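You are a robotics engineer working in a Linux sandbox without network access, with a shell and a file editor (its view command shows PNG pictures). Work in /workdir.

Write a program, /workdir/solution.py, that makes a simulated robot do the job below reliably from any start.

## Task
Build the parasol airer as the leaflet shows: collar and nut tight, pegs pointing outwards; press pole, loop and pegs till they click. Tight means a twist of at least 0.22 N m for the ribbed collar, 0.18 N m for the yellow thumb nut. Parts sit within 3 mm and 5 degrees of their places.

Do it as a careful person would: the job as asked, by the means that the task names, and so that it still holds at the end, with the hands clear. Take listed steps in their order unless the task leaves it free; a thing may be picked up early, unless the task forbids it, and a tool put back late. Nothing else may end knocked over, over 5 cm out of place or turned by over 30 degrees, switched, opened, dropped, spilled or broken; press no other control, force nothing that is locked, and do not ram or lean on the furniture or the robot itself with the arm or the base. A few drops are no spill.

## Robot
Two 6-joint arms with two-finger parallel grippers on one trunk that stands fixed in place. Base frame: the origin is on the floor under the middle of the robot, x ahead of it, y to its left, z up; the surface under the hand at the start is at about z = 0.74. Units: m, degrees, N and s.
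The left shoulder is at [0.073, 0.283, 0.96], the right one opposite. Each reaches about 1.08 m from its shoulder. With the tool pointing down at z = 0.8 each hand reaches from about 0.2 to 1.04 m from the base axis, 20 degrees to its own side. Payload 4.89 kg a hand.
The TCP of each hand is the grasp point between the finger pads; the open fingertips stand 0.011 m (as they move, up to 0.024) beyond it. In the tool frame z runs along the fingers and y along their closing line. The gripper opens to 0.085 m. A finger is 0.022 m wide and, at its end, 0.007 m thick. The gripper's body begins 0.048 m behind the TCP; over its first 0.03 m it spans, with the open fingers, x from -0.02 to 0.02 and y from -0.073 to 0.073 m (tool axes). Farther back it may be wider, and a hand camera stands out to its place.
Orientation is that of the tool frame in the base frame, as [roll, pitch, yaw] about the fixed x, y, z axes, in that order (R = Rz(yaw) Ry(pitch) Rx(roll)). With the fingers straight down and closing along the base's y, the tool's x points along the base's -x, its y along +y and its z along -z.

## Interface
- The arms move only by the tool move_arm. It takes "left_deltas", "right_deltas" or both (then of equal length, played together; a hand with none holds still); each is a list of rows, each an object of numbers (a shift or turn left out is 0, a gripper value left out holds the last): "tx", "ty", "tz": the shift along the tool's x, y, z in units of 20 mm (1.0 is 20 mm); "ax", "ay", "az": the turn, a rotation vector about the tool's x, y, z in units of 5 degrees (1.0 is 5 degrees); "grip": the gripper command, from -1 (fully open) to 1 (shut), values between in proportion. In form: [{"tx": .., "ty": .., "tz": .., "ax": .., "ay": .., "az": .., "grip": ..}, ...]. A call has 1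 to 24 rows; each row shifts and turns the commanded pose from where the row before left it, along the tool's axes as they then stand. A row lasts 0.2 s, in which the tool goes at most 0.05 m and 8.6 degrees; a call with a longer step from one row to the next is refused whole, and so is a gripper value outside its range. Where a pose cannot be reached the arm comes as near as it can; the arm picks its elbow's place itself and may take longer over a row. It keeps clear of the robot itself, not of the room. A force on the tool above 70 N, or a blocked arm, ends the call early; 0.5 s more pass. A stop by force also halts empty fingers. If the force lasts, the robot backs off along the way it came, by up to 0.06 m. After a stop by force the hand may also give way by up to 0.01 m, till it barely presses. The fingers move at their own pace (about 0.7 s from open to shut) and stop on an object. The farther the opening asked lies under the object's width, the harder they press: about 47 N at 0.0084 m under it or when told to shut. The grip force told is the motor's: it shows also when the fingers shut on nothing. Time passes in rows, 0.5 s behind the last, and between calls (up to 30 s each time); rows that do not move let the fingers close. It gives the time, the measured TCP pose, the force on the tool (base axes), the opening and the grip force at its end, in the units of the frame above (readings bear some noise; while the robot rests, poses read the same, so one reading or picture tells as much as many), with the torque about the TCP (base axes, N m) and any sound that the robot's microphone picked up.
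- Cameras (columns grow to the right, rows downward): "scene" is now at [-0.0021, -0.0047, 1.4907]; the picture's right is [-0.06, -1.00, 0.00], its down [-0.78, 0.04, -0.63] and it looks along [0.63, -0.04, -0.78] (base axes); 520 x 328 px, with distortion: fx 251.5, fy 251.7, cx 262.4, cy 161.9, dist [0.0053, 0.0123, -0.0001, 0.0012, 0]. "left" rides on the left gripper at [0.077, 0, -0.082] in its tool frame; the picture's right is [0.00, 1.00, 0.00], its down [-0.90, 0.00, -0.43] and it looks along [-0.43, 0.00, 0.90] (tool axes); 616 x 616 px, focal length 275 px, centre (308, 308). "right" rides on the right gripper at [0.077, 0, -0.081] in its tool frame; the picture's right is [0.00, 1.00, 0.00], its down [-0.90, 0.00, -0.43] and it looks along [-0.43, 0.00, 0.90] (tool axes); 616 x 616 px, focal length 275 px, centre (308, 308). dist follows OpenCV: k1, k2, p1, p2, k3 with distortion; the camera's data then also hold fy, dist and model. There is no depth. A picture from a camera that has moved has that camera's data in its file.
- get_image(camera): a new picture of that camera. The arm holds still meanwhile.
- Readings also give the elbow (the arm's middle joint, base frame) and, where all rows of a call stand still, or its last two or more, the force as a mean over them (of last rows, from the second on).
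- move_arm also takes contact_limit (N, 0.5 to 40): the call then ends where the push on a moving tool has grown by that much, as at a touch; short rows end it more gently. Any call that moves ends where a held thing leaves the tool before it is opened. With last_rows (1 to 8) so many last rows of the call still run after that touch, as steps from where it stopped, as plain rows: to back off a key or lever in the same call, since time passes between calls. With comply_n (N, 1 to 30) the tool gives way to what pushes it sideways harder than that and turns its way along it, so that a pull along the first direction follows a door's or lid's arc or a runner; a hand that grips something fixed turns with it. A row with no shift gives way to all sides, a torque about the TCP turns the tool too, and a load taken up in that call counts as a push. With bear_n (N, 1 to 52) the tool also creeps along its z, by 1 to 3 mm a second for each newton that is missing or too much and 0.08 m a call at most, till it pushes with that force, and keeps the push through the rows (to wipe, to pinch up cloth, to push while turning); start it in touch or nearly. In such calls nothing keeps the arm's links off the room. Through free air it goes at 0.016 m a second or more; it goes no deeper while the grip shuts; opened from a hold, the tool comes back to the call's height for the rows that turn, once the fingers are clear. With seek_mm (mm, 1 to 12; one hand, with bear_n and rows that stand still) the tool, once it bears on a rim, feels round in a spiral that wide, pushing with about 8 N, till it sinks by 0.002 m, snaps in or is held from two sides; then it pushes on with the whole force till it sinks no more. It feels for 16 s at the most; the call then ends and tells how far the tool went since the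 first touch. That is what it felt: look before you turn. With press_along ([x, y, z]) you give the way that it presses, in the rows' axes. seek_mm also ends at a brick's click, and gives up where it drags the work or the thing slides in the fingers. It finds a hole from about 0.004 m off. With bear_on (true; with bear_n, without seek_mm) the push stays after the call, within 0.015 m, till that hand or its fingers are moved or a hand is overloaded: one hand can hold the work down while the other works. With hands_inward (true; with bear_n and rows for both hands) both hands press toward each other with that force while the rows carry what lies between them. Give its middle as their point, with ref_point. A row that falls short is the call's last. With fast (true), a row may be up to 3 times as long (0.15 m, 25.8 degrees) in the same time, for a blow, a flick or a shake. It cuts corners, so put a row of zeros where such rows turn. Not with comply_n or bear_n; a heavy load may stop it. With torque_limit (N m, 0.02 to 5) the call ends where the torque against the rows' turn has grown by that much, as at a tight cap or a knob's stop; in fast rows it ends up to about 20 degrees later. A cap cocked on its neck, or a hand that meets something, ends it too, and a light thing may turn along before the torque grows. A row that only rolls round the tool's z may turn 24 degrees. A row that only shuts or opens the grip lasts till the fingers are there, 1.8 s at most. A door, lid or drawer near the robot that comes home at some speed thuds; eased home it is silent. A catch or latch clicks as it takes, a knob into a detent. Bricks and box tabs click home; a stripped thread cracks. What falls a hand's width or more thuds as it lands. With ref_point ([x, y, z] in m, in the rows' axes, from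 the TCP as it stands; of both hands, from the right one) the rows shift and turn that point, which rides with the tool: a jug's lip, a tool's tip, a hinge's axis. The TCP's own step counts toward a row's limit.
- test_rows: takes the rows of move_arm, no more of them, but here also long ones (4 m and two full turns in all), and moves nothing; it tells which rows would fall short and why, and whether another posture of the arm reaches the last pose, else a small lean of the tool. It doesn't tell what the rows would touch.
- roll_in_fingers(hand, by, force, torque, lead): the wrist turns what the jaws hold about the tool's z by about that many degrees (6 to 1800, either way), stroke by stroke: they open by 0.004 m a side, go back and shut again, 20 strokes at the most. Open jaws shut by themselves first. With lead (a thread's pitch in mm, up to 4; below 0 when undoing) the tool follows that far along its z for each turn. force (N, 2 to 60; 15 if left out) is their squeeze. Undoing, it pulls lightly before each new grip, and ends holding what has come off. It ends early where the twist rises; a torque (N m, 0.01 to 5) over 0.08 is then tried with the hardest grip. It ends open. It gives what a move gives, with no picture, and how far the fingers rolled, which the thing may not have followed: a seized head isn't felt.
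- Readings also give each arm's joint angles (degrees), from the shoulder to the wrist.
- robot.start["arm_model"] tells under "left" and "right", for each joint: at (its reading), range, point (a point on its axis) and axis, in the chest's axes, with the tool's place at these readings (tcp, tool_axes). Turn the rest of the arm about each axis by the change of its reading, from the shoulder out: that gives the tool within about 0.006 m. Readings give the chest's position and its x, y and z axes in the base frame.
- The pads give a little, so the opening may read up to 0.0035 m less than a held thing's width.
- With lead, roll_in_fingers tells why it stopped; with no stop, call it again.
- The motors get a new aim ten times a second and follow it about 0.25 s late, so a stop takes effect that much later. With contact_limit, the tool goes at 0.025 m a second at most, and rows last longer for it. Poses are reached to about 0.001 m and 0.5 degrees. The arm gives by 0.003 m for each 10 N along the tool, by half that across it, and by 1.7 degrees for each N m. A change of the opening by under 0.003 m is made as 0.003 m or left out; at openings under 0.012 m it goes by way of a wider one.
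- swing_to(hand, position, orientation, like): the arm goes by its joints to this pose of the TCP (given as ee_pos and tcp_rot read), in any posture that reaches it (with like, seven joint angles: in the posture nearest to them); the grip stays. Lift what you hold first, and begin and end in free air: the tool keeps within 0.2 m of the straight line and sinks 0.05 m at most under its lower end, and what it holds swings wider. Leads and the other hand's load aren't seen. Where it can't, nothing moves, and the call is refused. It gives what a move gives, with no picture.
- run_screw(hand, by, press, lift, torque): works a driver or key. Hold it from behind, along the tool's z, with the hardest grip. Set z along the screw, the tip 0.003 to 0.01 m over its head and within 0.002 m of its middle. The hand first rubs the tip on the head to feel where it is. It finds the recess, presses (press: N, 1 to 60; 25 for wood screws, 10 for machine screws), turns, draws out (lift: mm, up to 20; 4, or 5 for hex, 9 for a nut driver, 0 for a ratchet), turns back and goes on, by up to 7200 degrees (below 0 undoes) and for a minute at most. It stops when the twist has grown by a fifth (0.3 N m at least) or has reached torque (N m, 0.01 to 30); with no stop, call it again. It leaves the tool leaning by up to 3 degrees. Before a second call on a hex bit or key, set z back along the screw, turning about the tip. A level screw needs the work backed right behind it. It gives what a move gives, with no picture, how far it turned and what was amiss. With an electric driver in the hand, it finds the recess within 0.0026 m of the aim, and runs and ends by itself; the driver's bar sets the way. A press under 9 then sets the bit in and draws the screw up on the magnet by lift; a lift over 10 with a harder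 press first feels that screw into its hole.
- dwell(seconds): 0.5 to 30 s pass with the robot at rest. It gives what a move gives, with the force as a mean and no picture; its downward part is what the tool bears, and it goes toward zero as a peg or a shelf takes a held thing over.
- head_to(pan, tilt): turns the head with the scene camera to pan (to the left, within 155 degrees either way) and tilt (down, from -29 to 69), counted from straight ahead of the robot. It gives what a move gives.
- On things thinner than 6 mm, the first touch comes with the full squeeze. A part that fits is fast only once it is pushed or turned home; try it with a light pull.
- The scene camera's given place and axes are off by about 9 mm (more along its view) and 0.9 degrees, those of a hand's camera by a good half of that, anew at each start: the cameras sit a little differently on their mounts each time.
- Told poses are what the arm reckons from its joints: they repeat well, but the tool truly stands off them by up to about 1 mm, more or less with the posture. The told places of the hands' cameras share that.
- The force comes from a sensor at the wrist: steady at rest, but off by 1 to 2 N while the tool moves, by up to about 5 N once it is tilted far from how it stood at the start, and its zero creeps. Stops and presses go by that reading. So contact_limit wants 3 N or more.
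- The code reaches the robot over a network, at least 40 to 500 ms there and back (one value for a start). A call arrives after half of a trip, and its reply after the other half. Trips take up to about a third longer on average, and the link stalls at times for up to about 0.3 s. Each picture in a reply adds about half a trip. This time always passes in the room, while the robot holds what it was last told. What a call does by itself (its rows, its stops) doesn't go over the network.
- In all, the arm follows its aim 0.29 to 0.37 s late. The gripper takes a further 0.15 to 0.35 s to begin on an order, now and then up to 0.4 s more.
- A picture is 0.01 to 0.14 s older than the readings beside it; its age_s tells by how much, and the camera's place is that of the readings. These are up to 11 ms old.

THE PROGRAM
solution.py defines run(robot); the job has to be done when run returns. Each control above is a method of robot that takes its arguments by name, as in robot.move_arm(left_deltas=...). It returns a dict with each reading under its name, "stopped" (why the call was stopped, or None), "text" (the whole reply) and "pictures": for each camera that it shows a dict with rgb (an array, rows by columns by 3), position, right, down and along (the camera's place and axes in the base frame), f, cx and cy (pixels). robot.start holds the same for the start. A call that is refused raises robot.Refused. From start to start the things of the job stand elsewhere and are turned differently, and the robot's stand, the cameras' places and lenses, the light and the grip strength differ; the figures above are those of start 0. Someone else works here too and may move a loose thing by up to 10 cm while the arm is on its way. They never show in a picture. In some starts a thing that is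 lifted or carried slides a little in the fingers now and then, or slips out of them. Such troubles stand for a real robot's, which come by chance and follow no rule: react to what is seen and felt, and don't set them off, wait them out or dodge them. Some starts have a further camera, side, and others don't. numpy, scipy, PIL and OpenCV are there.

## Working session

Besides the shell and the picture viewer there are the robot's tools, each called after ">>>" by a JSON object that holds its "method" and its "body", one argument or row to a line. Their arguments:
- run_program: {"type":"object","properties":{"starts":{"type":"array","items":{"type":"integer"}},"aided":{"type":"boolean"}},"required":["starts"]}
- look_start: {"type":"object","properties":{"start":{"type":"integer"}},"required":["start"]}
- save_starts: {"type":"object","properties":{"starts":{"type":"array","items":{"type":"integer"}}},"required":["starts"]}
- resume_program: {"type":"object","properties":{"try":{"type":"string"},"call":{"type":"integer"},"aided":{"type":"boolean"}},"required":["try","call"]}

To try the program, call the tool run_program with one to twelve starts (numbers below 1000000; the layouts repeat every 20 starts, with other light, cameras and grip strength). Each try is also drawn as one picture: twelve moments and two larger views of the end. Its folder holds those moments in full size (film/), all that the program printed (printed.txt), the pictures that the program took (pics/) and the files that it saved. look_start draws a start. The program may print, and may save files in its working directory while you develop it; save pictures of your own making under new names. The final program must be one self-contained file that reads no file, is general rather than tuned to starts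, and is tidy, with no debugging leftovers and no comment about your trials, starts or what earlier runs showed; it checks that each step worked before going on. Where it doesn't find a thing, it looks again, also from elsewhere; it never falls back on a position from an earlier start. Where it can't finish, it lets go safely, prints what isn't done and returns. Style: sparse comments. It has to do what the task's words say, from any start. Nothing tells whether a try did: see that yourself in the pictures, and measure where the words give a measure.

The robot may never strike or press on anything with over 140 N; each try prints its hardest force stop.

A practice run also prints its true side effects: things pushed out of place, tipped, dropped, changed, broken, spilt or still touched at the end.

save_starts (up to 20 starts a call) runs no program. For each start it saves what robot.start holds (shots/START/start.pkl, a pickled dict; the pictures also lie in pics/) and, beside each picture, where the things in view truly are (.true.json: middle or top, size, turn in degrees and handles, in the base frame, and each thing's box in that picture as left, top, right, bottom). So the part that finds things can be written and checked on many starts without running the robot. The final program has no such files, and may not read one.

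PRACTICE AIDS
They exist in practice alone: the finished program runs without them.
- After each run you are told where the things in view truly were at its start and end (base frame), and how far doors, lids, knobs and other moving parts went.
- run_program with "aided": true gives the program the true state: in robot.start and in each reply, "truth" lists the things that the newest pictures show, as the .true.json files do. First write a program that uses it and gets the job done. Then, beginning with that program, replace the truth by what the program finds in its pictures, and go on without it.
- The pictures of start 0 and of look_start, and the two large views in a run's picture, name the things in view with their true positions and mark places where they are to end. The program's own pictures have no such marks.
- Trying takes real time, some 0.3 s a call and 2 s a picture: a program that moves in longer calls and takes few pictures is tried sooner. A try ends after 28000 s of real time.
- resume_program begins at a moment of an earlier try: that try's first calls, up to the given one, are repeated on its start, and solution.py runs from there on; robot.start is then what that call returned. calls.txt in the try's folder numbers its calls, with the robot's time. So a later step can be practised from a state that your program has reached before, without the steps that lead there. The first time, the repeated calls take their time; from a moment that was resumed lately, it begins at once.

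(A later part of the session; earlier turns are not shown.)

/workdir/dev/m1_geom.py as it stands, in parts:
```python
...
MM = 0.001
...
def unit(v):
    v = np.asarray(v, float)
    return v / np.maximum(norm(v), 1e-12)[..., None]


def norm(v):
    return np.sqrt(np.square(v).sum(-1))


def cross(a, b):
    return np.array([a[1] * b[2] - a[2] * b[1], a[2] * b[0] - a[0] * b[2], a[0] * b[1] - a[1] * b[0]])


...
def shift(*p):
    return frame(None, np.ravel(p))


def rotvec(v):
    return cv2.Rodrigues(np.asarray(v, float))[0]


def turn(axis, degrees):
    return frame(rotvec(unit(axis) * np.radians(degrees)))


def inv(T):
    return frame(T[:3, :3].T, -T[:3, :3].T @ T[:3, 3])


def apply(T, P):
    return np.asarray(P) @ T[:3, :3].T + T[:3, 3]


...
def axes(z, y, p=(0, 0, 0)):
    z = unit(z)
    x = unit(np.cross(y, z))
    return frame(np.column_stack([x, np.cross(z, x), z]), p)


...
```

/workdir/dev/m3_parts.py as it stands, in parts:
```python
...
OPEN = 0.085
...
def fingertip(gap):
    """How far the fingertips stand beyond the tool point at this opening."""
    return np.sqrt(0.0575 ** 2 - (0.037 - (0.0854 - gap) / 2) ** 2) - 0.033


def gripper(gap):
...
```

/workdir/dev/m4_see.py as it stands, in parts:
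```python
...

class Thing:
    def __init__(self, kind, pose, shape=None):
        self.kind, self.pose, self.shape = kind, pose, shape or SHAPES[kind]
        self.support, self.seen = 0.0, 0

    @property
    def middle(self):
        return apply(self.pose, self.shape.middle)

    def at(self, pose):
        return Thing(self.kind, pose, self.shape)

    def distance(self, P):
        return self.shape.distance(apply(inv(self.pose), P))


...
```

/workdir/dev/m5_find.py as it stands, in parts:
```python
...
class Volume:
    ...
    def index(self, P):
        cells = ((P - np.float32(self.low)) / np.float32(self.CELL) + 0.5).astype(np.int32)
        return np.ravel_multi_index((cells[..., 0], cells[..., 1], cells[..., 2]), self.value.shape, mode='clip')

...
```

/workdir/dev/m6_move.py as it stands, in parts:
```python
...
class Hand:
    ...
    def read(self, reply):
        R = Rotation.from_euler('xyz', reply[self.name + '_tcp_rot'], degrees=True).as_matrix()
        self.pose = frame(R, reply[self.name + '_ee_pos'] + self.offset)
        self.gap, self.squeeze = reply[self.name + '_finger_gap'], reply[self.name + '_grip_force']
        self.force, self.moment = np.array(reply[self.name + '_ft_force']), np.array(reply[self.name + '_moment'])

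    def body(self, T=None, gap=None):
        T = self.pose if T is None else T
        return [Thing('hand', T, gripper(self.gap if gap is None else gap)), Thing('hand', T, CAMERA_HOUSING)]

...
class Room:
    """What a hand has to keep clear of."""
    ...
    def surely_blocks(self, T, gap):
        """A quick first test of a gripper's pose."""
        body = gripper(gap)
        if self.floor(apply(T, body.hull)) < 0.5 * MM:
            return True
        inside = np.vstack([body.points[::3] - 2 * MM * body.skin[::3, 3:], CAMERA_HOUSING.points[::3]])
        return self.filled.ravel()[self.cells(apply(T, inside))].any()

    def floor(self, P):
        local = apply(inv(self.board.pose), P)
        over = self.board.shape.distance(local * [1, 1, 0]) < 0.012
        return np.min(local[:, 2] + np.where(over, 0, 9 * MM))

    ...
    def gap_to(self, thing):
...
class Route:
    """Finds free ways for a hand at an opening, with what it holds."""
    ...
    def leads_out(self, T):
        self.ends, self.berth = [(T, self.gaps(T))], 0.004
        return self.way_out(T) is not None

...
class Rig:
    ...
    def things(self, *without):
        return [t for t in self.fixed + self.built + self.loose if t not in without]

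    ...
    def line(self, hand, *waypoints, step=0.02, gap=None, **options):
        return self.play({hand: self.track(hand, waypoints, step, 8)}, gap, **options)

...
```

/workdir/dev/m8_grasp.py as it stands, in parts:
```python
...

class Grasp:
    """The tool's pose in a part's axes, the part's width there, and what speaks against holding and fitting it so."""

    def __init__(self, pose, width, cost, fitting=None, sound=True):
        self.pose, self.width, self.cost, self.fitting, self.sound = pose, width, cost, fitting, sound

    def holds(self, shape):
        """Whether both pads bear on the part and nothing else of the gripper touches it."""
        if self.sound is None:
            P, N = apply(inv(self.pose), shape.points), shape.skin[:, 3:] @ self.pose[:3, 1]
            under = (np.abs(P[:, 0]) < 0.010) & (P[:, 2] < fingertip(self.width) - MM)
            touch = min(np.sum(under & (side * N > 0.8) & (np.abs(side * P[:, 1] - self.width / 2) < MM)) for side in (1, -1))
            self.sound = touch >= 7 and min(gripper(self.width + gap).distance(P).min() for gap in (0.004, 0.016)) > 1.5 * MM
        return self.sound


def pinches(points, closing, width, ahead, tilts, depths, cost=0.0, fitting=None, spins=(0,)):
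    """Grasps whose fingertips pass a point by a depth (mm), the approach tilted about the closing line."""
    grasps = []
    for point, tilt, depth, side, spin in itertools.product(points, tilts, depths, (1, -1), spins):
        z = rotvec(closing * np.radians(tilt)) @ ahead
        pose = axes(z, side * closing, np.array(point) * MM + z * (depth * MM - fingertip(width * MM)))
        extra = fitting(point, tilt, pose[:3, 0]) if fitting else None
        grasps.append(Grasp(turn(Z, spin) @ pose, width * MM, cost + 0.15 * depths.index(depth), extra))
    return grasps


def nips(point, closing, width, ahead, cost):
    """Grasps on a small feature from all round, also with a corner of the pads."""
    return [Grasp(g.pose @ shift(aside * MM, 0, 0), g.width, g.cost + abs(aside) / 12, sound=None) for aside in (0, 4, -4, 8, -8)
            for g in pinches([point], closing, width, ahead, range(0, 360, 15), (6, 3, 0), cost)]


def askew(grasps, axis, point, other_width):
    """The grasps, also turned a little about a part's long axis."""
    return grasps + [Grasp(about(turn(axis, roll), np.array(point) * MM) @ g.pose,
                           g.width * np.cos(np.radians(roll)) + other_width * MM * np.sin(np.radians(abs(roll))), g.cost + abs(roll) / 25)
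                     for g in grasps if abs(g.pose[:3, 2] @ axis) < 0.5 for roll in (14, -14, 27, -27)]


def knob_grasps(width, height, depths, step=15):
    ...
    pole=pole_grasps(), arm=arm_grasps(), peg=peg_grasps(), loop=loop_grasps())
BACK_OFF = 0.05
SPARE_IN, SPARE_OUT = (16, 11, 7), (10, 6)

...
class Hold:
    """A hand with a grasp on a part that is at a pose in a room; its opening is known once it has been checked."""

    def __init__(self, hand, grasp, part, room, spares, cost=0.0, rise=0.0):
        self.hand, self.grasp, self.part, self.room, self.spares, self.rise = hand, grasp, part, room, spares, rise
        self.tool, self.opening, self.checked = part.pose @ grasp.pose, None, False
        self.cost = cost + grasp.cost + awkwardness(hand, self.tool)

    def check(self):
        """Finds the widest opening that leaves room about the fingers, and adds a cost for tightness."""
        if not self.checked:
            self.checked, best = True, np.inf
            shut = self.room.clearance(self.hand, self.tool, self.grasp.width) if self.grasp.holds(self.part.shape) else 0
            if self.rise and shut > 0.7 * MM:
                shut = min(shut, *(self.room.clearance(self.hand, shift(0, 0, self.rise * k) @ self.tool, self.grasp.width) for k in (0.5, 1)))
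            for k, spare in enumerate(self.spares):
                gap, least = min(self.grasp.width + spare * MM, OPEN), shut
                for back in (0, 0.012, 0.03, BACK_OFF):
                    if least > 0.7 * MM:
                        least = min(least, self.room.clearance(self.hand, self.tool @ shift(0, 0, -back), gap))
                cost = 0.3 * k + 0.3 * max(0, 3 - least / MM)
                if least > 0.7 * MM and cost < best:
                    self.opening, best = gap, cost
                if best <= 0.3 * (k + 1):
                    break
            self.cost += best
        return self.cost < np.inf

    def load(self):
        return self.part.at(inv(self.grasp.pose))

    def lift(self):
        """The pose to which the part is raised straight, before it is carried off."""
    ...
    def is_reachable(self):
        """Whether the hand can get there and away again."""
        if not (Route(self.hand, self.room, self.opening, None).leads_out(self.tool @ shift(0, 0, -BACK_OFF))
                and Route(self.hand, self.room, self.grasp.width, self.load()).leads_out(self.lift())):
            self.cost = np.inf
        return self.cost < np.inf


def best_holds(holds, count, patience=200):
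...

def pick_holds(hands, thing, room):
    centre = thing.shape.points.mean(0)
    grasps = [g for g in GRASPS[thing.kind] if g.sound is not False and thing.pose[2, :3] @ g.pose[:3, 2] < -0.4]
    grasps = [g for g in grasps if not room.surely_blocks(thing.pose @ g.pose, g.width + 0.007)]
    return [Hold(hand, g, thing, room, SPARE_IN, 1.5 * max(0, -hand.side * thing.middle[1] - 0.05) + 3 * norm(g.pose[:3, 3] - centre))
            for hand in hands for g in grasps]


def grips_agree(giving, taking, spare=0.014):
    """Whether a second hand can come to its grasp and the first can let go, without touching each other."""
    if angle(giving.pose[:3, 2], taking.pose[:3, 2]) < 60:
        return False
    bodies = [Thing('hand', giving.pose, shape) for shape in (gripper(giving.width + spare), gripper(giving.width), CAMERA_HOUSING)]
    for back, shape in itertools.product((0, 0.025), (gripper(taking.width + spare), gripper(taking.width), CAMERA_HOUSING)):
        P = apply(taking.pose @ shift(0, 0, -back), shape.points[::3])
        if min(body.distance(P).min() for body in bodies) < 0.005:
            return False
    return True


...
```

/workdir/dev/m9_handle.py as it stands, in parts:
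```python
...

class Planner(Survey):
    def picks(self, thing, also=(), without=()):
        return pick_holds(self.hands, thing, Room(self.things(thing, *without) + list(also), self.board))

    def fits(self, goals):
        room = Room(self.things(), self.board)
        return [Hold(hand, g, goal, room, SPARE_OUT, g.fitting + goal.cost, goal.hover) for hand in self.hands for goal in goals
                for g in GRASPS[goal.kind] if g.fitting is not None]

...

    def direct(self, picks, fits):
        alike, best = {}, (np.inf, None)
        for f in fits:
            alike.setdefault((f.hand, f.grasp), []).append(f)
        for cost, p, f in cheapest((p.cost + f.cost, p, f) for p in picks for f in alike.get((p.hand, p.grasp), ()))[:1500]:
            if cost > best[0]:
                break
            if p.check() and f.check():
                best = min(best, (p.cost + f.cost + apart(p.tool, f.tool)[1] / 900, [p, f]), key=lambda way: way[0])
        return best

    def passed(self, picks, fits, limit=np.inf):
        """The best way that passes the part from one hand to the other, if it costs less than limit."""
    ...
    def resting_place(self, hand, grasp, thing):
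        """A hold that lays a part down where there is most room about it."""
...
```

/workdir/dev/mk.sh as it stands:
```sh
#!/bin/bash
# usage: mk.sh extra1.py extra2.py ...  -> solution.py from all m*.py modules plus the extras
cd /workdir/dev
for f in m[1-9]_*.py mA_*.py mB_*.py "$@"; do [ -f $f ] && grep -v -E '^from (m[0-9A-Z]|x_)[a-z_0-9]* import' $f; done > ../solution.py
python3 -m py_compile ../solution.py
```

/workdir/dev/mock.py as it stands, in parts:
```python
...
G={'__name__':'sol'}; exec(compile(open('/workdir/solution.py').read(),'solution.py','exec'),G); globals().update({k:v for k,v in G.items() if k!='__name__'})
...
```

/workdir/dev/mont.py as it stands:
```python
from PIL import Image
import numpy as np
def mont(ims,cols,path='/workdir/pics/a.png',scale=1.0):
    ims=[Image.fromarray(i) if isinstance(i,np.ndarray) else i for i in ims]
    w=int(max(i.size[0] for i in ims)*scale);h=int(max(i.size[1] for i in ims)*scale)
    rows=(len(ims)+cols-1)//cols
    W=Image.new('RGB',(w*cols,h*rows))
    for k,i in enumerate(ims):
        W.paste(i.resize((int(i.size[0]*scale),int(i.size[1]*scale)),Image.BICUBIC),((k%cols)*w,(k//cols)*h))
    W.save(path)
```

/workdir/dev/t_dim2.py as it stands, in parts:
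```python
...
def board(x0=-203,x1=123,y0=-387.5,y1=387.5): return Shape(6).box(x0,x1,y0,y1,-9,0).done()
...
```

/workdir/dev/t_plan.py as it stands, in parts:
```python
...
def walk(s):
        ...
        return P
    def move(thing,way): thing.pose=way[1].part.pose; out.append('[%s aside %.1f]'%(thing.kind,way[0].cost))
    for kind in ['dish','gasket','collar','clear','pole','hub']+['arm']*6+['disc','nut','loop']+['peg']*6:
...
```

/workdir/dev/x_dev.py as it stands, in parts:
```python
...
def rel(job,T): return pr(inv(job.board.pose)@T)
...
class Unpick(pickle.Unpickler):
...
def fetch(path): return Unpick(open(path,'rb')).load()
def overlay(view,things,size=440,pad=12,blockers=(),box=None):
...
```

```bash
cd /workdir/dev; (python3 t_plan.py 0 1 3 4 5 6 7 8 > /tmp/o1.txt 2>&1 &); timeout 570 python3 t_plan.py 10 11 12 13 14 15 16 17 19 > /tmp/o2.txt 2>&1; cat /tmp/o1.txt /tmp/o2.txt | sed 's/d0.[0-9]\/0.[0-9] g0.[0-9]\/0.[0-9] c0.[0-9]\/0.[0-9]//'
```

```text
0 55s  | p1.2/2.2 h0.1/0.0 a0.2/0.5 a0.2/0.5 a0.2/0.5 a0.5/0.6 a>0.4/0.5 a>2.1/0.6 d0.2/0.3 n0.2/0.2 l>0.2/0.2 p0.7/0.2 p0.8/0.3 p>0.1/0.2 p>0.1/0.2 p>0.1/0.2 p>1.3/0.2
1 60s  | p1.3/2.0 h0.1/0.0 a0.1/0.5 a0.1/0.5 a1.6/0.8 a0.5/2.2 a>0.8/0.6 a>1.5/3.9 d0.2/0.3 n0.2/0.2 l>0.8/0.3 p0.8/0.3 p>0.1/0.2 p>0.5/0.2 p>0.1/1.0 p>0.1/2.4 peg:STUCK(-57 312 16)
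3 54s  [peg aside 0.1] | p1.2/2.2 h0.1/0.0 a0.1/0.5 a0.1/0.5 a0.2/0.5 a0.2/0.6 a0.2/0.6 a>2.3/0.6 d0.2/0.3 n0.2/0.2 l>0.1/0.2 p0.8/0.2 p0.9/0.3 p>0.1/0.2 p>0.1/0.2 p>0.3/0.2 [peg aside 3.2] p>0.4/0.3
4 49s  | p1.3/2.0 h0.1/0.0 a0.1/0.6 a0.3/0.5 a0.1/0.6 a0.2/2.3 a0.5/2.4 a>1.0/0.5 d0.2/0.3 n0.3/0.1 [loop aside 1.4] [loop aside 0.1] [loop aside 0.1] p0.8/0.2 [peg aside 1.1] p>0.1/0.2 [peg aside 1.5] p>0.4/0.2 [peg aside 1.2] p>0.4/0.2 peg:STUCK(-50 235 8) peg:STUCK(-65 284 8)
5 50s  [peg aside 0.1] | p1.3/2.0 h0.1/0.0 a0.2/0.5 a0.4/0.5 a0.5/0.5 a0.2/1.1 a>0.4/0.5 a>1.4/4.4 d0.2/0.3 n0.2/0.1 [loop aside 0.1] [loop aside 0.1] [loop aside 0.1] p0.7/0.2 p0.8/0.2 p>0.1/0.3 p>0.1/1.1 p>0.9/1.4 p>1.4/1.4
6 56s  [arm aside 2.4] | p1.2/2.2 h0.1/0.0 a0.1/0.5 a0.1/0.5 a0.1/0.5 a0.1/0.6 a0.4/0.6 a>0.6/0.6 d0.2/0.3 n0.2/0.2 l>0.4/0.2 p0.7/0.2 p>0.1/0.2 p>0.1/0.2 p>0.6/0.2 p>1.5/0.2 peg:STUCK(-49 351 12)
7 53s  | p1.2/2.2 h0.1/0.0 a0.1/0.5 a0.1/0.5 a0.1/0.5 a0.1/0.6 a>0.5/1.4 a>2.4/0.5 d0.2/0.3 n0.1/0.1 l>0.7/0.2 p0.8/0.2 p0.3/1.0 p>1.3/0.2 p>2.0/1.0 p>3.5/2.4 peg:STUCK(-58 295 12)
8 60s  [arm aside 0.9] | p1.2/2.2 h0.1/0.0 a0.2/0.5 a0.2/0.5 a0.7/0.5 a>0.2/0.4 a>0.4/0.4 a1.5/3.3 d0.2/0.3 n0.2/0.2 l>0.3/0.2 p>0.1/0.2 p>0.7/0.3 p>0.8/1.0 p>2.4/0.2 p>1.4/2.4 peg:STUCK(-47 250 12)
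10 64s  [peg aside 1.2] [arm aside 0.4] [arm aside 1.8] | pole:STUCK(-165 -3 20) h0.1/0.0 a0.2/0.5 a0.4/0.5 a0.1/1.1 a>0.3/0.3 a>0.2/0.5 a>0.4/0.4 d0.2/0.3 n0.1/0.1 l>0.2/0.2 p0.9/0.3 p0.3/1.0 p0.3/1.0 p>0.1/0.2 p>0.1/0.2 peg:STUCK(104 342 12)
11 51s  [peg aside 1.8] | p1.2/2.2 h0.1/0.0 a0.2/0.5 a0.2/0.5 a0.4/0.5 a>0.4/0.4 arm:STUCK(-51 281 12) arm:STUCK(140 173 -2) d0.2/0.3 n0.1/0.1 l>0.3/0.2 p0.8/0.3 p0.8/0.2 p0.3/1.0 p>0.8/0.2 p>2.1/2.4 [peg aside 1.1] p>0.1/2.4
12 53s  | p1.4/2.0 h0.1/0.0 a0.2/0.5 a0.2/0.5 a>0.5/0.3 a>0.5/0.4 a>0.6/0.4 arm:none d0.2/0.3 n0.2/0.2 l>0.9/0.2 p0.8/0.2 p0.9/0.2 p>0.4/0.2 p>1.4/0.2 p>1.8/1.0 [peg aside 1.3] p>0.1/0.2
13 47s  [loop aside 0.3] | p1.2/2.2 h0.1/0.0 a0.1/0.5 a0.2/0.5 a0.2/0.5 a>0.6/0.3 a>1.9/0.6 arm:STUCK(-66 194 6) d0.2/0.3 n0.2/0.2 l>0.1/0.2 p>0.3/0.2 p>0.3/0.2 p>0.3/0.2 p>0.1/0.2 p>1.0/0.3 [peg aside 1.6] p>0.1/0.3
14 50s  | p1.2/2.2 h0.1/0.0 a0.2/0.5 a0.2/0.5 a0.2/0.5 a0.2/0.6 a0.2/0.6 a>0.5/0.5 d0.2/0.3 n0.2/0.2 [loop aside 0.8] l>0.1/0.2 p>0.1/0.2 p>0.1/0.2 p>1.2/0.2 p>3.1/0.2 peg:STUCK(-52 305 12) peg:STUCK(-82 237 12)
15 62s  [arm aside 0.4] | p1.2/2.2 h0.1/0.0 a0.1/0.5 a0.1/0.5 a0.1/0.5 a0.2/0.6 a0.2/0.6 a>0.6/0.4 d0.2/0.3 n0.2/0.2 loop:STUCK(-69 -139 7) p>0.2/0.2 p>0.3/0.2 p>1.3/0.2 p>1.7/0.2 p>3.0/3.1 peg:STUCK(-64 215 12)
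16 65s  | p1.2/2.2 h0.1/0.0 a0.2/0.5 a0.2/0.5 a>0.4/0.3 a>0.4/0.4 a>0.4/0.6 a>2.5/3.9 d0.2/0.3 n0.2/0.2 [loop aside 0.9] l>0.1/0.2 p0.8/0.2 p0.9/0.3 p>0.3/0.2 p>0.6/0.2 p>1.5/0.2 p>1.4/0.3
17 50s  [arm aside 0.4] | p1.2/2.2 h0.1/0.0 a0.1/0.5 a0.2/0.5 a0.2/0.5 a0.2/0.6 a0.2/0.6 a>0.2/1.8 d0.2/0.3 n0.4/0.2 l>0.2/0.2 p>0.1/0.2 p>0.1/0.2 p>0.3/0.2 p>1.2/0.2 p>1.3/0.2 peg:STUCK(-44 331 9)
19 50s  [peg aside 0.2] | p1.4/2.0 h0.1/0.0 a0.1/0.3 a0.2/0.5 a0.2/0.5 a0.2/0.6 a0.2/0.6 a>1.1/0.5 d0.2/0.3 n0.2/0.1 l>0.1/0.2 p>0.1/0.2 p>0.1/0.2 p>1.1/0.2 p>2.1/0.3 p>3.1/2.8 peg:STUCK(-80 365 12)
```

```bash
cd /workdir/dev; python3 - <<'E'
s=open('m8_grasp.py').read()
a=s.index('class Grasp:'); b=s.index('BACK_OFF = 0.05')
s=s[:a]+'''class Grasp:
    """The tool's pose in a part's axes, the part's width there, and what speaks against holding it so."""

    def __init__(self, pose, width, cost):
        self.pose, self.width, self.cost, self.clear = pose, width, cost, None

    def spares(self, shape):
        """Whether the pads alone touch the part."""
        if self.clear is None:
            P = apply(inv(self.pose), shape.points)
            self.clear = min(gripper(min(self.width + gap, OPEN)).distance(P).min() for gap in (0.005, 0.016)) > 1.5 * MM
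        return self.clear


def pinches(points, closing, width, depths, tilts=(0,), spins=(0,), cost=lambda point, tilt, camera: 0):
    """Grasps from above whose fingertips pass a point by a depth (mm), the approach tilted about the closing line."""
    grasps = []
    for point, tilt, depth, side, spin in itertools.product(points, tilts, depths, (1, -1), spins):
        z = rotvec(closing * np.radians(tilt)) @ -Z
        pose = axes(z, side * closing, np.array(point) * MM + z * (depth * MM - fingertip(width * MM)))
        grasps.append(Grasp(turn(Z, spin) @ pose, width * MM, 0.15 * depths.index(depth) + cost(point, tilt, pose[:3, 0])))
        grasps[-1].clear = True
    return grasps


def across(width, height, depths, step=15):
    return pinches([(0, 0, height / 2)], Y, width, depths, spins=range(0, 180, step))


TILTS = (0, 20, -20, 40, -40)
FITTING = dict(
    dish=pinches([(0, 69.4, 12)], Y, 3.6, (6, 3), spins=range(0, 360, 15)),
    gasket=across(57.4, 4.7, (4.5, 1.2)), collar=across(58.5, 15.8, (5, 2)), hub=across(57.4, 22.2, (3, 0), 10),
    disc=across(57, 8.8, (3.4, 2)), nut=across(28.6, 14, (4.5, 2)),
    pole=pinches([(0, 0, z) for z in (60, 75, 90, 105)], X, 16, (6, 3, 0), (45, -45, 55, -55), (0, 60, 120),
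                 lambda point, tilt, camera: abs(point[2] - 100) / 40),
    arm=pinches([(x, 0, 5.75) for x in range(14, 95, 8)], Y, 10, (7, 4, 2), TILTS,
                cost=lambda point, tilt, camera: abs(point[0] - 18) / 40 + abs(tilt) / 60 + 0.8 * (camera[0] > 0)),
    peg=pinches([(3, 0, 6)], Y, 13.6, (4.5, 3), TILTS, cost=lambda point, tilt, camera: abs(tilt) / 60 + 0.5 * (camera[0] > 0)),
    loop=pinches([(0, 0, 29.5)], Y, 5.8, (12, 8, 4)))


def found_grasps(thing):
    """Grasps on a part as it lies, wherever two opposite faces of it can meet the pads."""
    shape, upward, grasps = thing.shape, thing.pose[2, :3], []
    spins = (0, 90) if thing.kind in ('arm', 'peg') else (0, 60, 120) if thing.kind == 'pole' else range(0, 180, 30)
    for face, skew, tilt in itertools.product([Z] + [turn(Z, spin)[:3, 0] for spin in spins], (0, 13, -13, 26, -26), TILTS + (55, -55)):
        level = unit(cross(face, upward))
        closing = rotvec(level * np.radians(skew)) @ face
        if abs(face @ upward) > 0.9 or abs(closing @ upward) > 0.6:
            continue
        T = axes(rotvec(closing * np.radians(tilt)) @ cross(closing, level), closing)
        Q = np.column_stack([shape.points @ T[:3, :3], shape.skin[:, 3:] @ face])
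        for x in np.arange(Q[:, 0].min() - 0.004, Q[:, 0].max() + 0.006, 0.005):
            slab = Q[np.abs(Q[:, 0] - x) < 0.011]
            for tip in slab[:, 2].min() + np.array([5, 7.5, 10, 13, 17]) * MM:
                q = slab[slab[:, 2] < tip]
                low, high = q[:, 1].min(), q[:, 1].max()
                q = q[q[:, 2] < tip - MM]
                a, b = q[(q[:, 1] < low + MM) & (q[:, 3] < -0.85), 0], q[(q[:, 1] > high - MM) & (q[:, 3] > 0.85), 0]
                touch, width = min(len(a), len(b)) * shape.spacing ** 2, high - low
                if touch > 20 and 0.003 < width < 0.078 and max(a.min(), b.min()) < min(a.max(), b.max()) + 0.1 * width:
                    pose = T @ shift(x, (low + high) / 2, tip - fingertip(width))
                    cost = abs(skew) / 30 + max(0, 1 - touch / 130) + 0.8 * (width > 0.07)
                    grasps += [Grasp(pose @ turn(Z, side), width, cost) for side in (0, 180)]
    return grasps


'''+s[b:]
s=s.replace("self.grasp.holds(self.part.shape)","self.grasp.spares(self.part.shape)")
s=s.replace("def __init__(self, hand, grasp, part, room, spares, cost=0.0, rise=0.0):\n        self.hand, self.grasp, self.part, self.room, self.spares, self.rise = hand, grasp, part, room, spares, rise",
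"def __init__(self, hand, grasp, part, room, plays, cost=0.0, rise=0.0):\n        self.hand, self.grasp, self.part, self.room, self.plays, self.rise = hand, grasp, part, room, plays, rise")
s=s.replace("for k, spare in enumerate(self.spares):\n                gap, least = min(self.grasp.width + spare * MM, OPEN), shut","for k, play in enumerate(self.plays):\n                gap, least = min(self.grasp.width + play * MM, OPEN), shut")
s=s.replace("SPARE_IN, SPARE_OUT","PLAY_IN, PLAY_OUT").replace("self.cost = cost + grasp.cost + awk","self.cost = cost + awk")
a=s.index('def pick_holds'); b=s.index('def grips_agree')
s=s[:a]+'''def pick_holds(hands, thing, room, grasps):
    centre = thing.shape.points.mean(0)
    grasps = [g for g in grasps if g.clear is not False and thing.pose[2, :3] @ g.pose[:3, 2] < -0.4]
    grasps = [g for g in grasps if not room.surely_blocks(thing.pose @ g.pose, min(g.width + 0.007, OPEN))]
    return [Hold(hand, g, thing, room, PLAY_IN, g.cost + 1.5 * max(0, -hand.side * thing.middle[1] - 0.05) + 3 * norm(g.pose[:3, 3] - centre))
            for hand in hands for g in grasps]


'''+s[b:]
open('m8_grasp.py','w').write(s)
s=open('m9_handle.py').read()
a=s.index('    def picks('); b=s.index('    def direct(')
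s=s[:a]+'''    def picks(self, thing, also=(), without=(), fitting=False):
        thing.grasps = thing.grasps or ([] if fitting else found_grasps(thing))
        room = Room(self.things(thing, *without) + list(also), self.board)
        return pick_holds(self.hands, thing, room, FITTING[thing.kind] + ([] if fitting or thing.kind == 'dish' else thing.grasps))

    def fits(self, goals):
        room = Room(self.things(), self.board)
        return [Hold(hand, g, goal, room, PLAY_OUT, g.cost + goal.cost, goal.hover)
                for hand in self.hands for goal in goals for g in FITTING[goal.kind]]

    def plan(self, things, goals):
        """The holds in turn that bring one of the things to one of the goals most easily, or None."""
        fitting, fits, others = [p for thing in things for p in self.picks(thing, fitting=True)], self.fits(goals), None
        for _ in range(5):
            cost, way = self.direct(fitting, fits)
            if cost > 4.5:
                others = others or [self.picks(thing) for thing in things]
                good = [p for holds in others for hand in self.hands for p in varied([h for h in holds if h.hand is hand])]
                way = self.passed(good, fits, cost) or way
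            if way is None or (way[0].is_reachable() and way[-1].is_reachable()):
                return way
        return None

'''+s[b:]
s=s.replace("SPARE_IN","PLAY_IN")
s=s.replace('''class Planner(Survey):''','''def varied(holds):
    """The best few of the holds at each place on the part."""
    places = {}
    for hold in holds:
        places.setdefault(tuple(np.round(hold.grasp.pose[:3, 3] / 0.02)), []).append(hold)
    return [hold for group in places.values() for hold in best_holds(group, 2, 20)]


class Planner(Survey):''')
open('m9_handle.py','w').write(s)
s=open('m4_see.py').read()
s=s.replace("class Thing:\n","class Thing:\n    grasps = None\n\n")
open('m4_see.py','w').write(s)
s=open('t_plan.py').read()
s=s.replace("thing.pose=way[1].part.pose;","thing.pose=way[1].part.pose; thing.grasps=None;")
open('t_plan.py','w').write(s)
E
./mk.sh x_dev.py; (python3 t_plan.py 4 > /tmp/o2.txt 2>&1 &); PROF=1 python3 t_plan.py 14 | grep -v '^$' | sed 's#/nix.*site-packages##' | cut -c1-420 | head -24; cat /tmp/o2.txt
```

```text
14 60s d0.2/0.0 g0.2/0.8 c0.1/0.1 | p1.9/2.2 h0.1/0.0 a0.5/0.3 a0.5/0.3 a0.5/0.3 a0.5/0.4 a0.5/0.4 a>0.1/0.4 d0.2/0.3 n0.2/0.2 l>0.8/0.2 p>0.1/0.2 p>0.1/0.2 p>0.8/0.2 p>1.4/0.2 p>1.5/0.2 peg:STUCK(-82 237 12)
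Thu Dec 31 01:52:54 2026    /tmp/prof
         23347908 function calls (23346432 primitive calls) in 59.771 seconds
   Ordered by: cumulative time
   List reduced from 294 to 28 due to restriction <28>
   ncalls  tottime  percall  cumtime  percall filename:lineno(function)
        1    0.000    0.000   59.771   59.771 {built-in method builtins.exec}
        1    0.001    0.001   59.771   59.771 <string>:1(<module>)
        1    0.029    0.029   59.770   59.770 /workdir/dev/t_plan.py:4(walk)
       20    0.004    0.000   52.859    2.643 solution.py:1479(plan)
    32261    2.426    0.000   41.816    0.001 solution.py:1031(clearance)
     8411    0.162    0.000   41.662    0.005 solution.py:1362(check)
    63146    4.208    0.000   34.277    0.001 solution.py:1022(gap_to)
       20    0.032    0.002   29.968    1.498 solution.py:1492(direct)
    30988   14.088    0.000   18.083    0.001 solution.py:1013(around)
      581    0.009    0.000   11.963    0.021 solution.py:1405(best_holds)
       80    0.003    0.000   11.912    0.149 solution.py:1469(picks)
       46    0.041    0.001   10.755    0.234 solution.py:1460(varied)
   168086    6.334    0.000    9.808    0.000 solution.py:280(distance)
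       80    0.330    0.004    8.979    0.112 solution.py:1419(pick_holds)
   110719    0.120    0.000    6.730    0.000 solution.py:134(posture)
   111009    3.091    0.000    6.610    0.000 solution.py:112(solve)
    70644    0.898    0.000    5.914    0.000 solution.py:1000(surely_blocks)
   536601    5.644    0.000    5.750    0.000 solution.py:53(apply)
4 55s d0.2/0.0 g0.2/0.8 c0.0/0.1 | p1.9/2.0 h0.1/0.0 a0.4/0.4 a0.6/0.3 a0.4/0.4 a1.6/1.6 a1.8/1.7 a>0.4/0.4 d0.2/0.3 n0.3/0.1 [loop aside 1.0] [loop aside 0.4] [loop aside 0.4] p0.8/0.2 p>0.6/0.2 p>2.0/0.2 [peg aside 0.2] p>0.1/0.2 peg:STUCK(-50 235 8) peg:STUCK(-65 284 8)
```

```bash
cd /workdir/dev; cat > t_stuck.py <<'E'
"""t_stuck.py start kind x y : best clearance of any grasp, with only fixed things and own kind around"""
from mock import *
from mont import mont
G['log']=lambda *a:None
ims=[]
for arg in sys.argv[1:]:
    s,kind,x,y=arg.split(','); job,n=Unpick(open('/workdir/dev/lay/ck_%s.pkl'%s,'rb')).load(); job.__class__=Planner; O=job.board.pose[:3,3]
    t=min((t for t in job.loose if t.kind==kind),key=lambda t:norm(t.middle[:2]-O[:2]-np.array([x,y],float)*MM))
    room=Room(job.things(*job.loose),job.board); gs=found_grasps(t); res=[]
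    for g in gs:
        T=t.pose@g.pose
        if T[2,2]>-.4 or room.floor(apply(T,gripper(min(g.width+.007,OPEN)).hull))<0: continue
        res.append((min(room.gap_to(b) for gap in (g.width,min(g.width+.007,OPEN)) for b in job.left.body(T,gap)),g,T))
    res.sort(key=lambda r:-r[0]); print(arg,rel(job,t.pose),'low %.1f'%((apply(t.pose,t.shape.hull)[:,2].min()-O[2])*1000),len(gs),len(res),'ok',sum(r[0]>.0007 for r in res),'spared',sum(r[0]>.0007 and r[1].spares(t.shape) for r in res))
    for c,g,T in res[:3]: print('   %.1f w%.0f c%.1f %s %s'%(c*1000,g.width*1000,g.cost,g.spares(t.shape),rel(job,T)))
    V=fetch('lay/views_%s.pkl'%s)['left' if t.middle[1]>O[1] else 'right']
    ims+=[overlay(v,[t],size=260,pad=25) for v in V[:6:1]]
mont(ims,6)
E
python3 t_stuck.py 14,peg,-82,237 4,peg,-50,235 4,peg,-65,284 9,peg,-97,351
```

```text
14,peg,-82,237 (-77.2 210.2 16.2) (81.0 0.7 32.4) low 0.1 2094 1294 ok 18 spared 18
   4.1 w14 c1.2 True (-70.5 206.1 39.1) (-174.8 39.9 35.8)
   4.1 w14 c1.2 True (-70.5 206.1 39.1) (174.8 -39.9 -144.2)
   4.0 w13 c0.8 True (-59.1 219.6 41.1) (-178.8 -55.0 121.4)
4,peg,-50,235 (-55.3 261.8 6.0) (80.3 -32.3 -146.0) low -0.7 1548 550 ok 32 spared 24
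   3.5 w13 c0.8 True (-46.8 249.7 43.8) (146.1 16.8 -67.0)
   3.5 w13 c0.8 True (-46.8 249.7 43.8) (-146.1 -16.8 113.0)
   3.4 w13 c0.8 True (-48.3 249.7 41.9) (146.1 16.8 -67.0)
4,peg,-65,284 (-54.1 259.5 6.0) (79.7 -34.5 47.4) low -0.7 1544 556 ok 6 spared 6
   6.3 w13 c0.8 True (-51.6 260.2 38.1) (129.8 -42.4 176.3)
   6.3 w13 c0.8 True (-55.3 260.4 41.4) (129.8 -42.4 176.3)
   5.2 w13 c0.7 True (-52.7 262.6 36.6) (129.8 -42.4 176.3)
9,peg,-97,351 (-78.0 332.4 15.4) (81.0 -0.8 67.1) low -0.1 2084 1258 ok 102 spared 100
   10.8 w29 c0.8 True (-56.0 331.3 37.1) (179.0 -40.0 157.8)
   9.6 w29 c0.6 True (-57.5 332.0 35.2) (179.0 -40.0 157.8)
   9.2 w29 c0.8 True (-54.8 330.9 36.6) (178.6 -55.0 158.2)
```

View /workdir/pics/a.png

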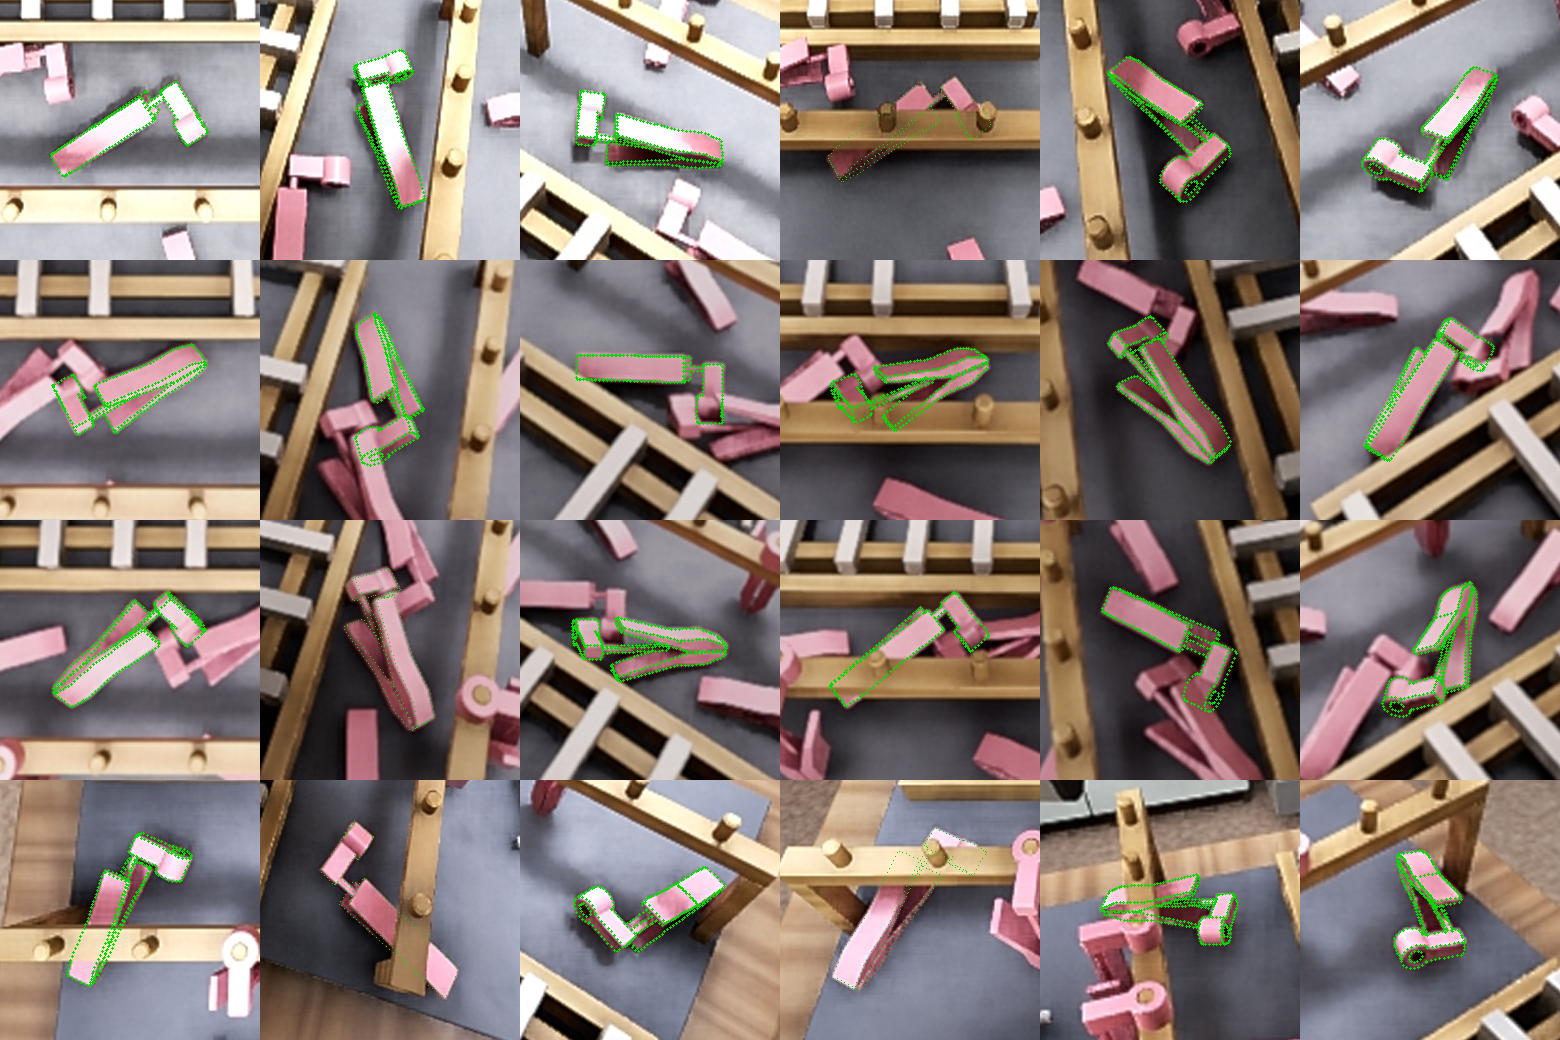

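```bash
cd /workdir/dev; cat > t_why.py <<'E'
from mock import *
G['log']=lambda *a:None
for arg in sys.argv[1:]:
    s,kind,x,y=arg.split(','); job,n=Unpick(open('/workdir/dev/lay/ck_%s.pkl'%s,'rb')).load(); job.__class__=Planner; O=job.board.pose[:3,3]
    t=min((t for t in job.loose if t.kind==kind),key=lambda t:norm(t.middle[:2]-O[:2]-np.array([x,y],float)*MM))
    job.loose=[t]
    H=job.picks(t); fin=sorted([h for h in H if h.cost<np.inf],key=lambda h:h.cost); ok=[(i,h) for i,h in enumerate(fin) if h.check()]
    print(arg,len(H),len(fin),len(ok))
    for i,h in sorted(ok,key=lambda o:o[1].cost)[:6]:
        a=Route(h.hand,h.room,h.opening,None).leads_out(h.tool@shift(0,0,-BACK_OFF)); b=Route(h.hand,h.room,h.grasp.width,h.load()).leads_out(h.lift())
        print('  ',i,h.hand.name,'%.1f w%.0f o%.0f'%(h.cost,h.grasp.width*1000,h.opening*1000),rel(job,h.tool),a,b,'lift %.0f'%((h.lift()-h.tool)[2,3]*1000), bool(job.resting_place(h.hand,h.grasp,t)))
E
python3 t_why.py 14,peg,-82,237 4,peg,-50,235 4,peg,-65,284 9,peg,-97,351
```

```text
14,peg,-82,237 128 120 34
   69 left 2.0 w14 o30 (-70.5 206.1 39.1) (174.8 -39.9 -144.2) True True lift 16 True
   92 left 2.3 w14 o30 (-70.5 206.1 39.1) (-174.8 39.9 35.8) True True lift 16 True
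   81 left 2.5 w13 o29 (-59.1 219.6 41.1) (-178.8 -55.0 121.4) True True lift 32 True
   82 left 2.5 w13 o29 (-60.6 222.1 45.2) (-178.8 -55.0 121.4) True True lift 32 True
   16 left 2.5 w13 o24 (-60.6 221.9 42.8) (-179.1 -40.0 121.8) True True lift 32 True
   17 left 2.5 w13 o24 (-62.6 225.1 46.0) (-179.1 -40.0 121.8) True True lift 32 True
4,peg,-50,235 154 74 18
   26 left 2.0 w13 o20 (-53.7 250.7 35.7) (146.1 -16.8 -45.0) True True lift 32 True
   41 left 2.0 w13 o20 (-48.3 249.7 41.9) (-146.1 -16.8 113.0) True True lift 32 False
   42 left 2.0 w13 o20 (-46.8 249.7 43.8) (-146.1 -16.8 113.0) True True lift 32 False
   34 left 2.1 w13 o20 (-44.9 245.2 42.4) (-146.1 -16.8 113.0) True True lift 32 False
   43 left 2.2 w13 o24 (-52.8 253.0 38.8) (146.1 -16.8 -45.0) True True lift 32 True
   49 left 2.2 w13 o20 (-48.3 249.7 41.9) (146.1 16.8 -67.0) True True lift 32 False
4,peg,-65,284 46 38 7
   16 left 2.3 w13 o29 (-57.9 266.0 38.1) (129.8 -42.4 176.3) True True lift 32 True
   25 right 2.8 w13 o29 (-54.3 265.8 34.8) (129.8 -42.4 176.3) True True lift 32 True
   26 right 2.8 w13 o29 (-57.9 266.0 38.1) (129.8 -42.4 176.3) True True lift 32 True
   28 right 2.9 w13 o29 (-52.7 262.6 36.6) (129.8 -42.4 176.3) True True lift 32 True
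   30 right 2.9 w13 o29 (-56.4 262.8 40.0) (129.8 -42.4 176.3) True True lift 32 True
   33 right 3.0 w13 o29 (-51.6 260.2 38.1) (129.8 -42.4 176.3) True True lift 32 True
9,peg,-97,351 308 197 106
   8 left 0.7 w29 o45 (-56.9 331.8 32.4) (179.2 -20.0 157.4) True True lift 32 True
   3 left 0.8 w29 o45 (-58.1 332.3 28.6) (179.2 -20.0 157.4) True True lift 32 True
   10 left 0.9 w13 o29 (-132.0 376.7 30.2) (179.2 20.0 156.8) True True lift 4 True
   16 left 0.9 w29 o45 (-60.3 333.1 36.9) (179.2 -20.0 157.4) True True lift 32 True
   19 left 1.0 w29 o45 (-55.9 331.3 35.2) (179.2 -20.0 157.4) True True lift 32 True
   0 left 1.0 w13 o29 (-131.2 376.4 27.9) (179.2 20.0 156.8) True False lift 32 True
```

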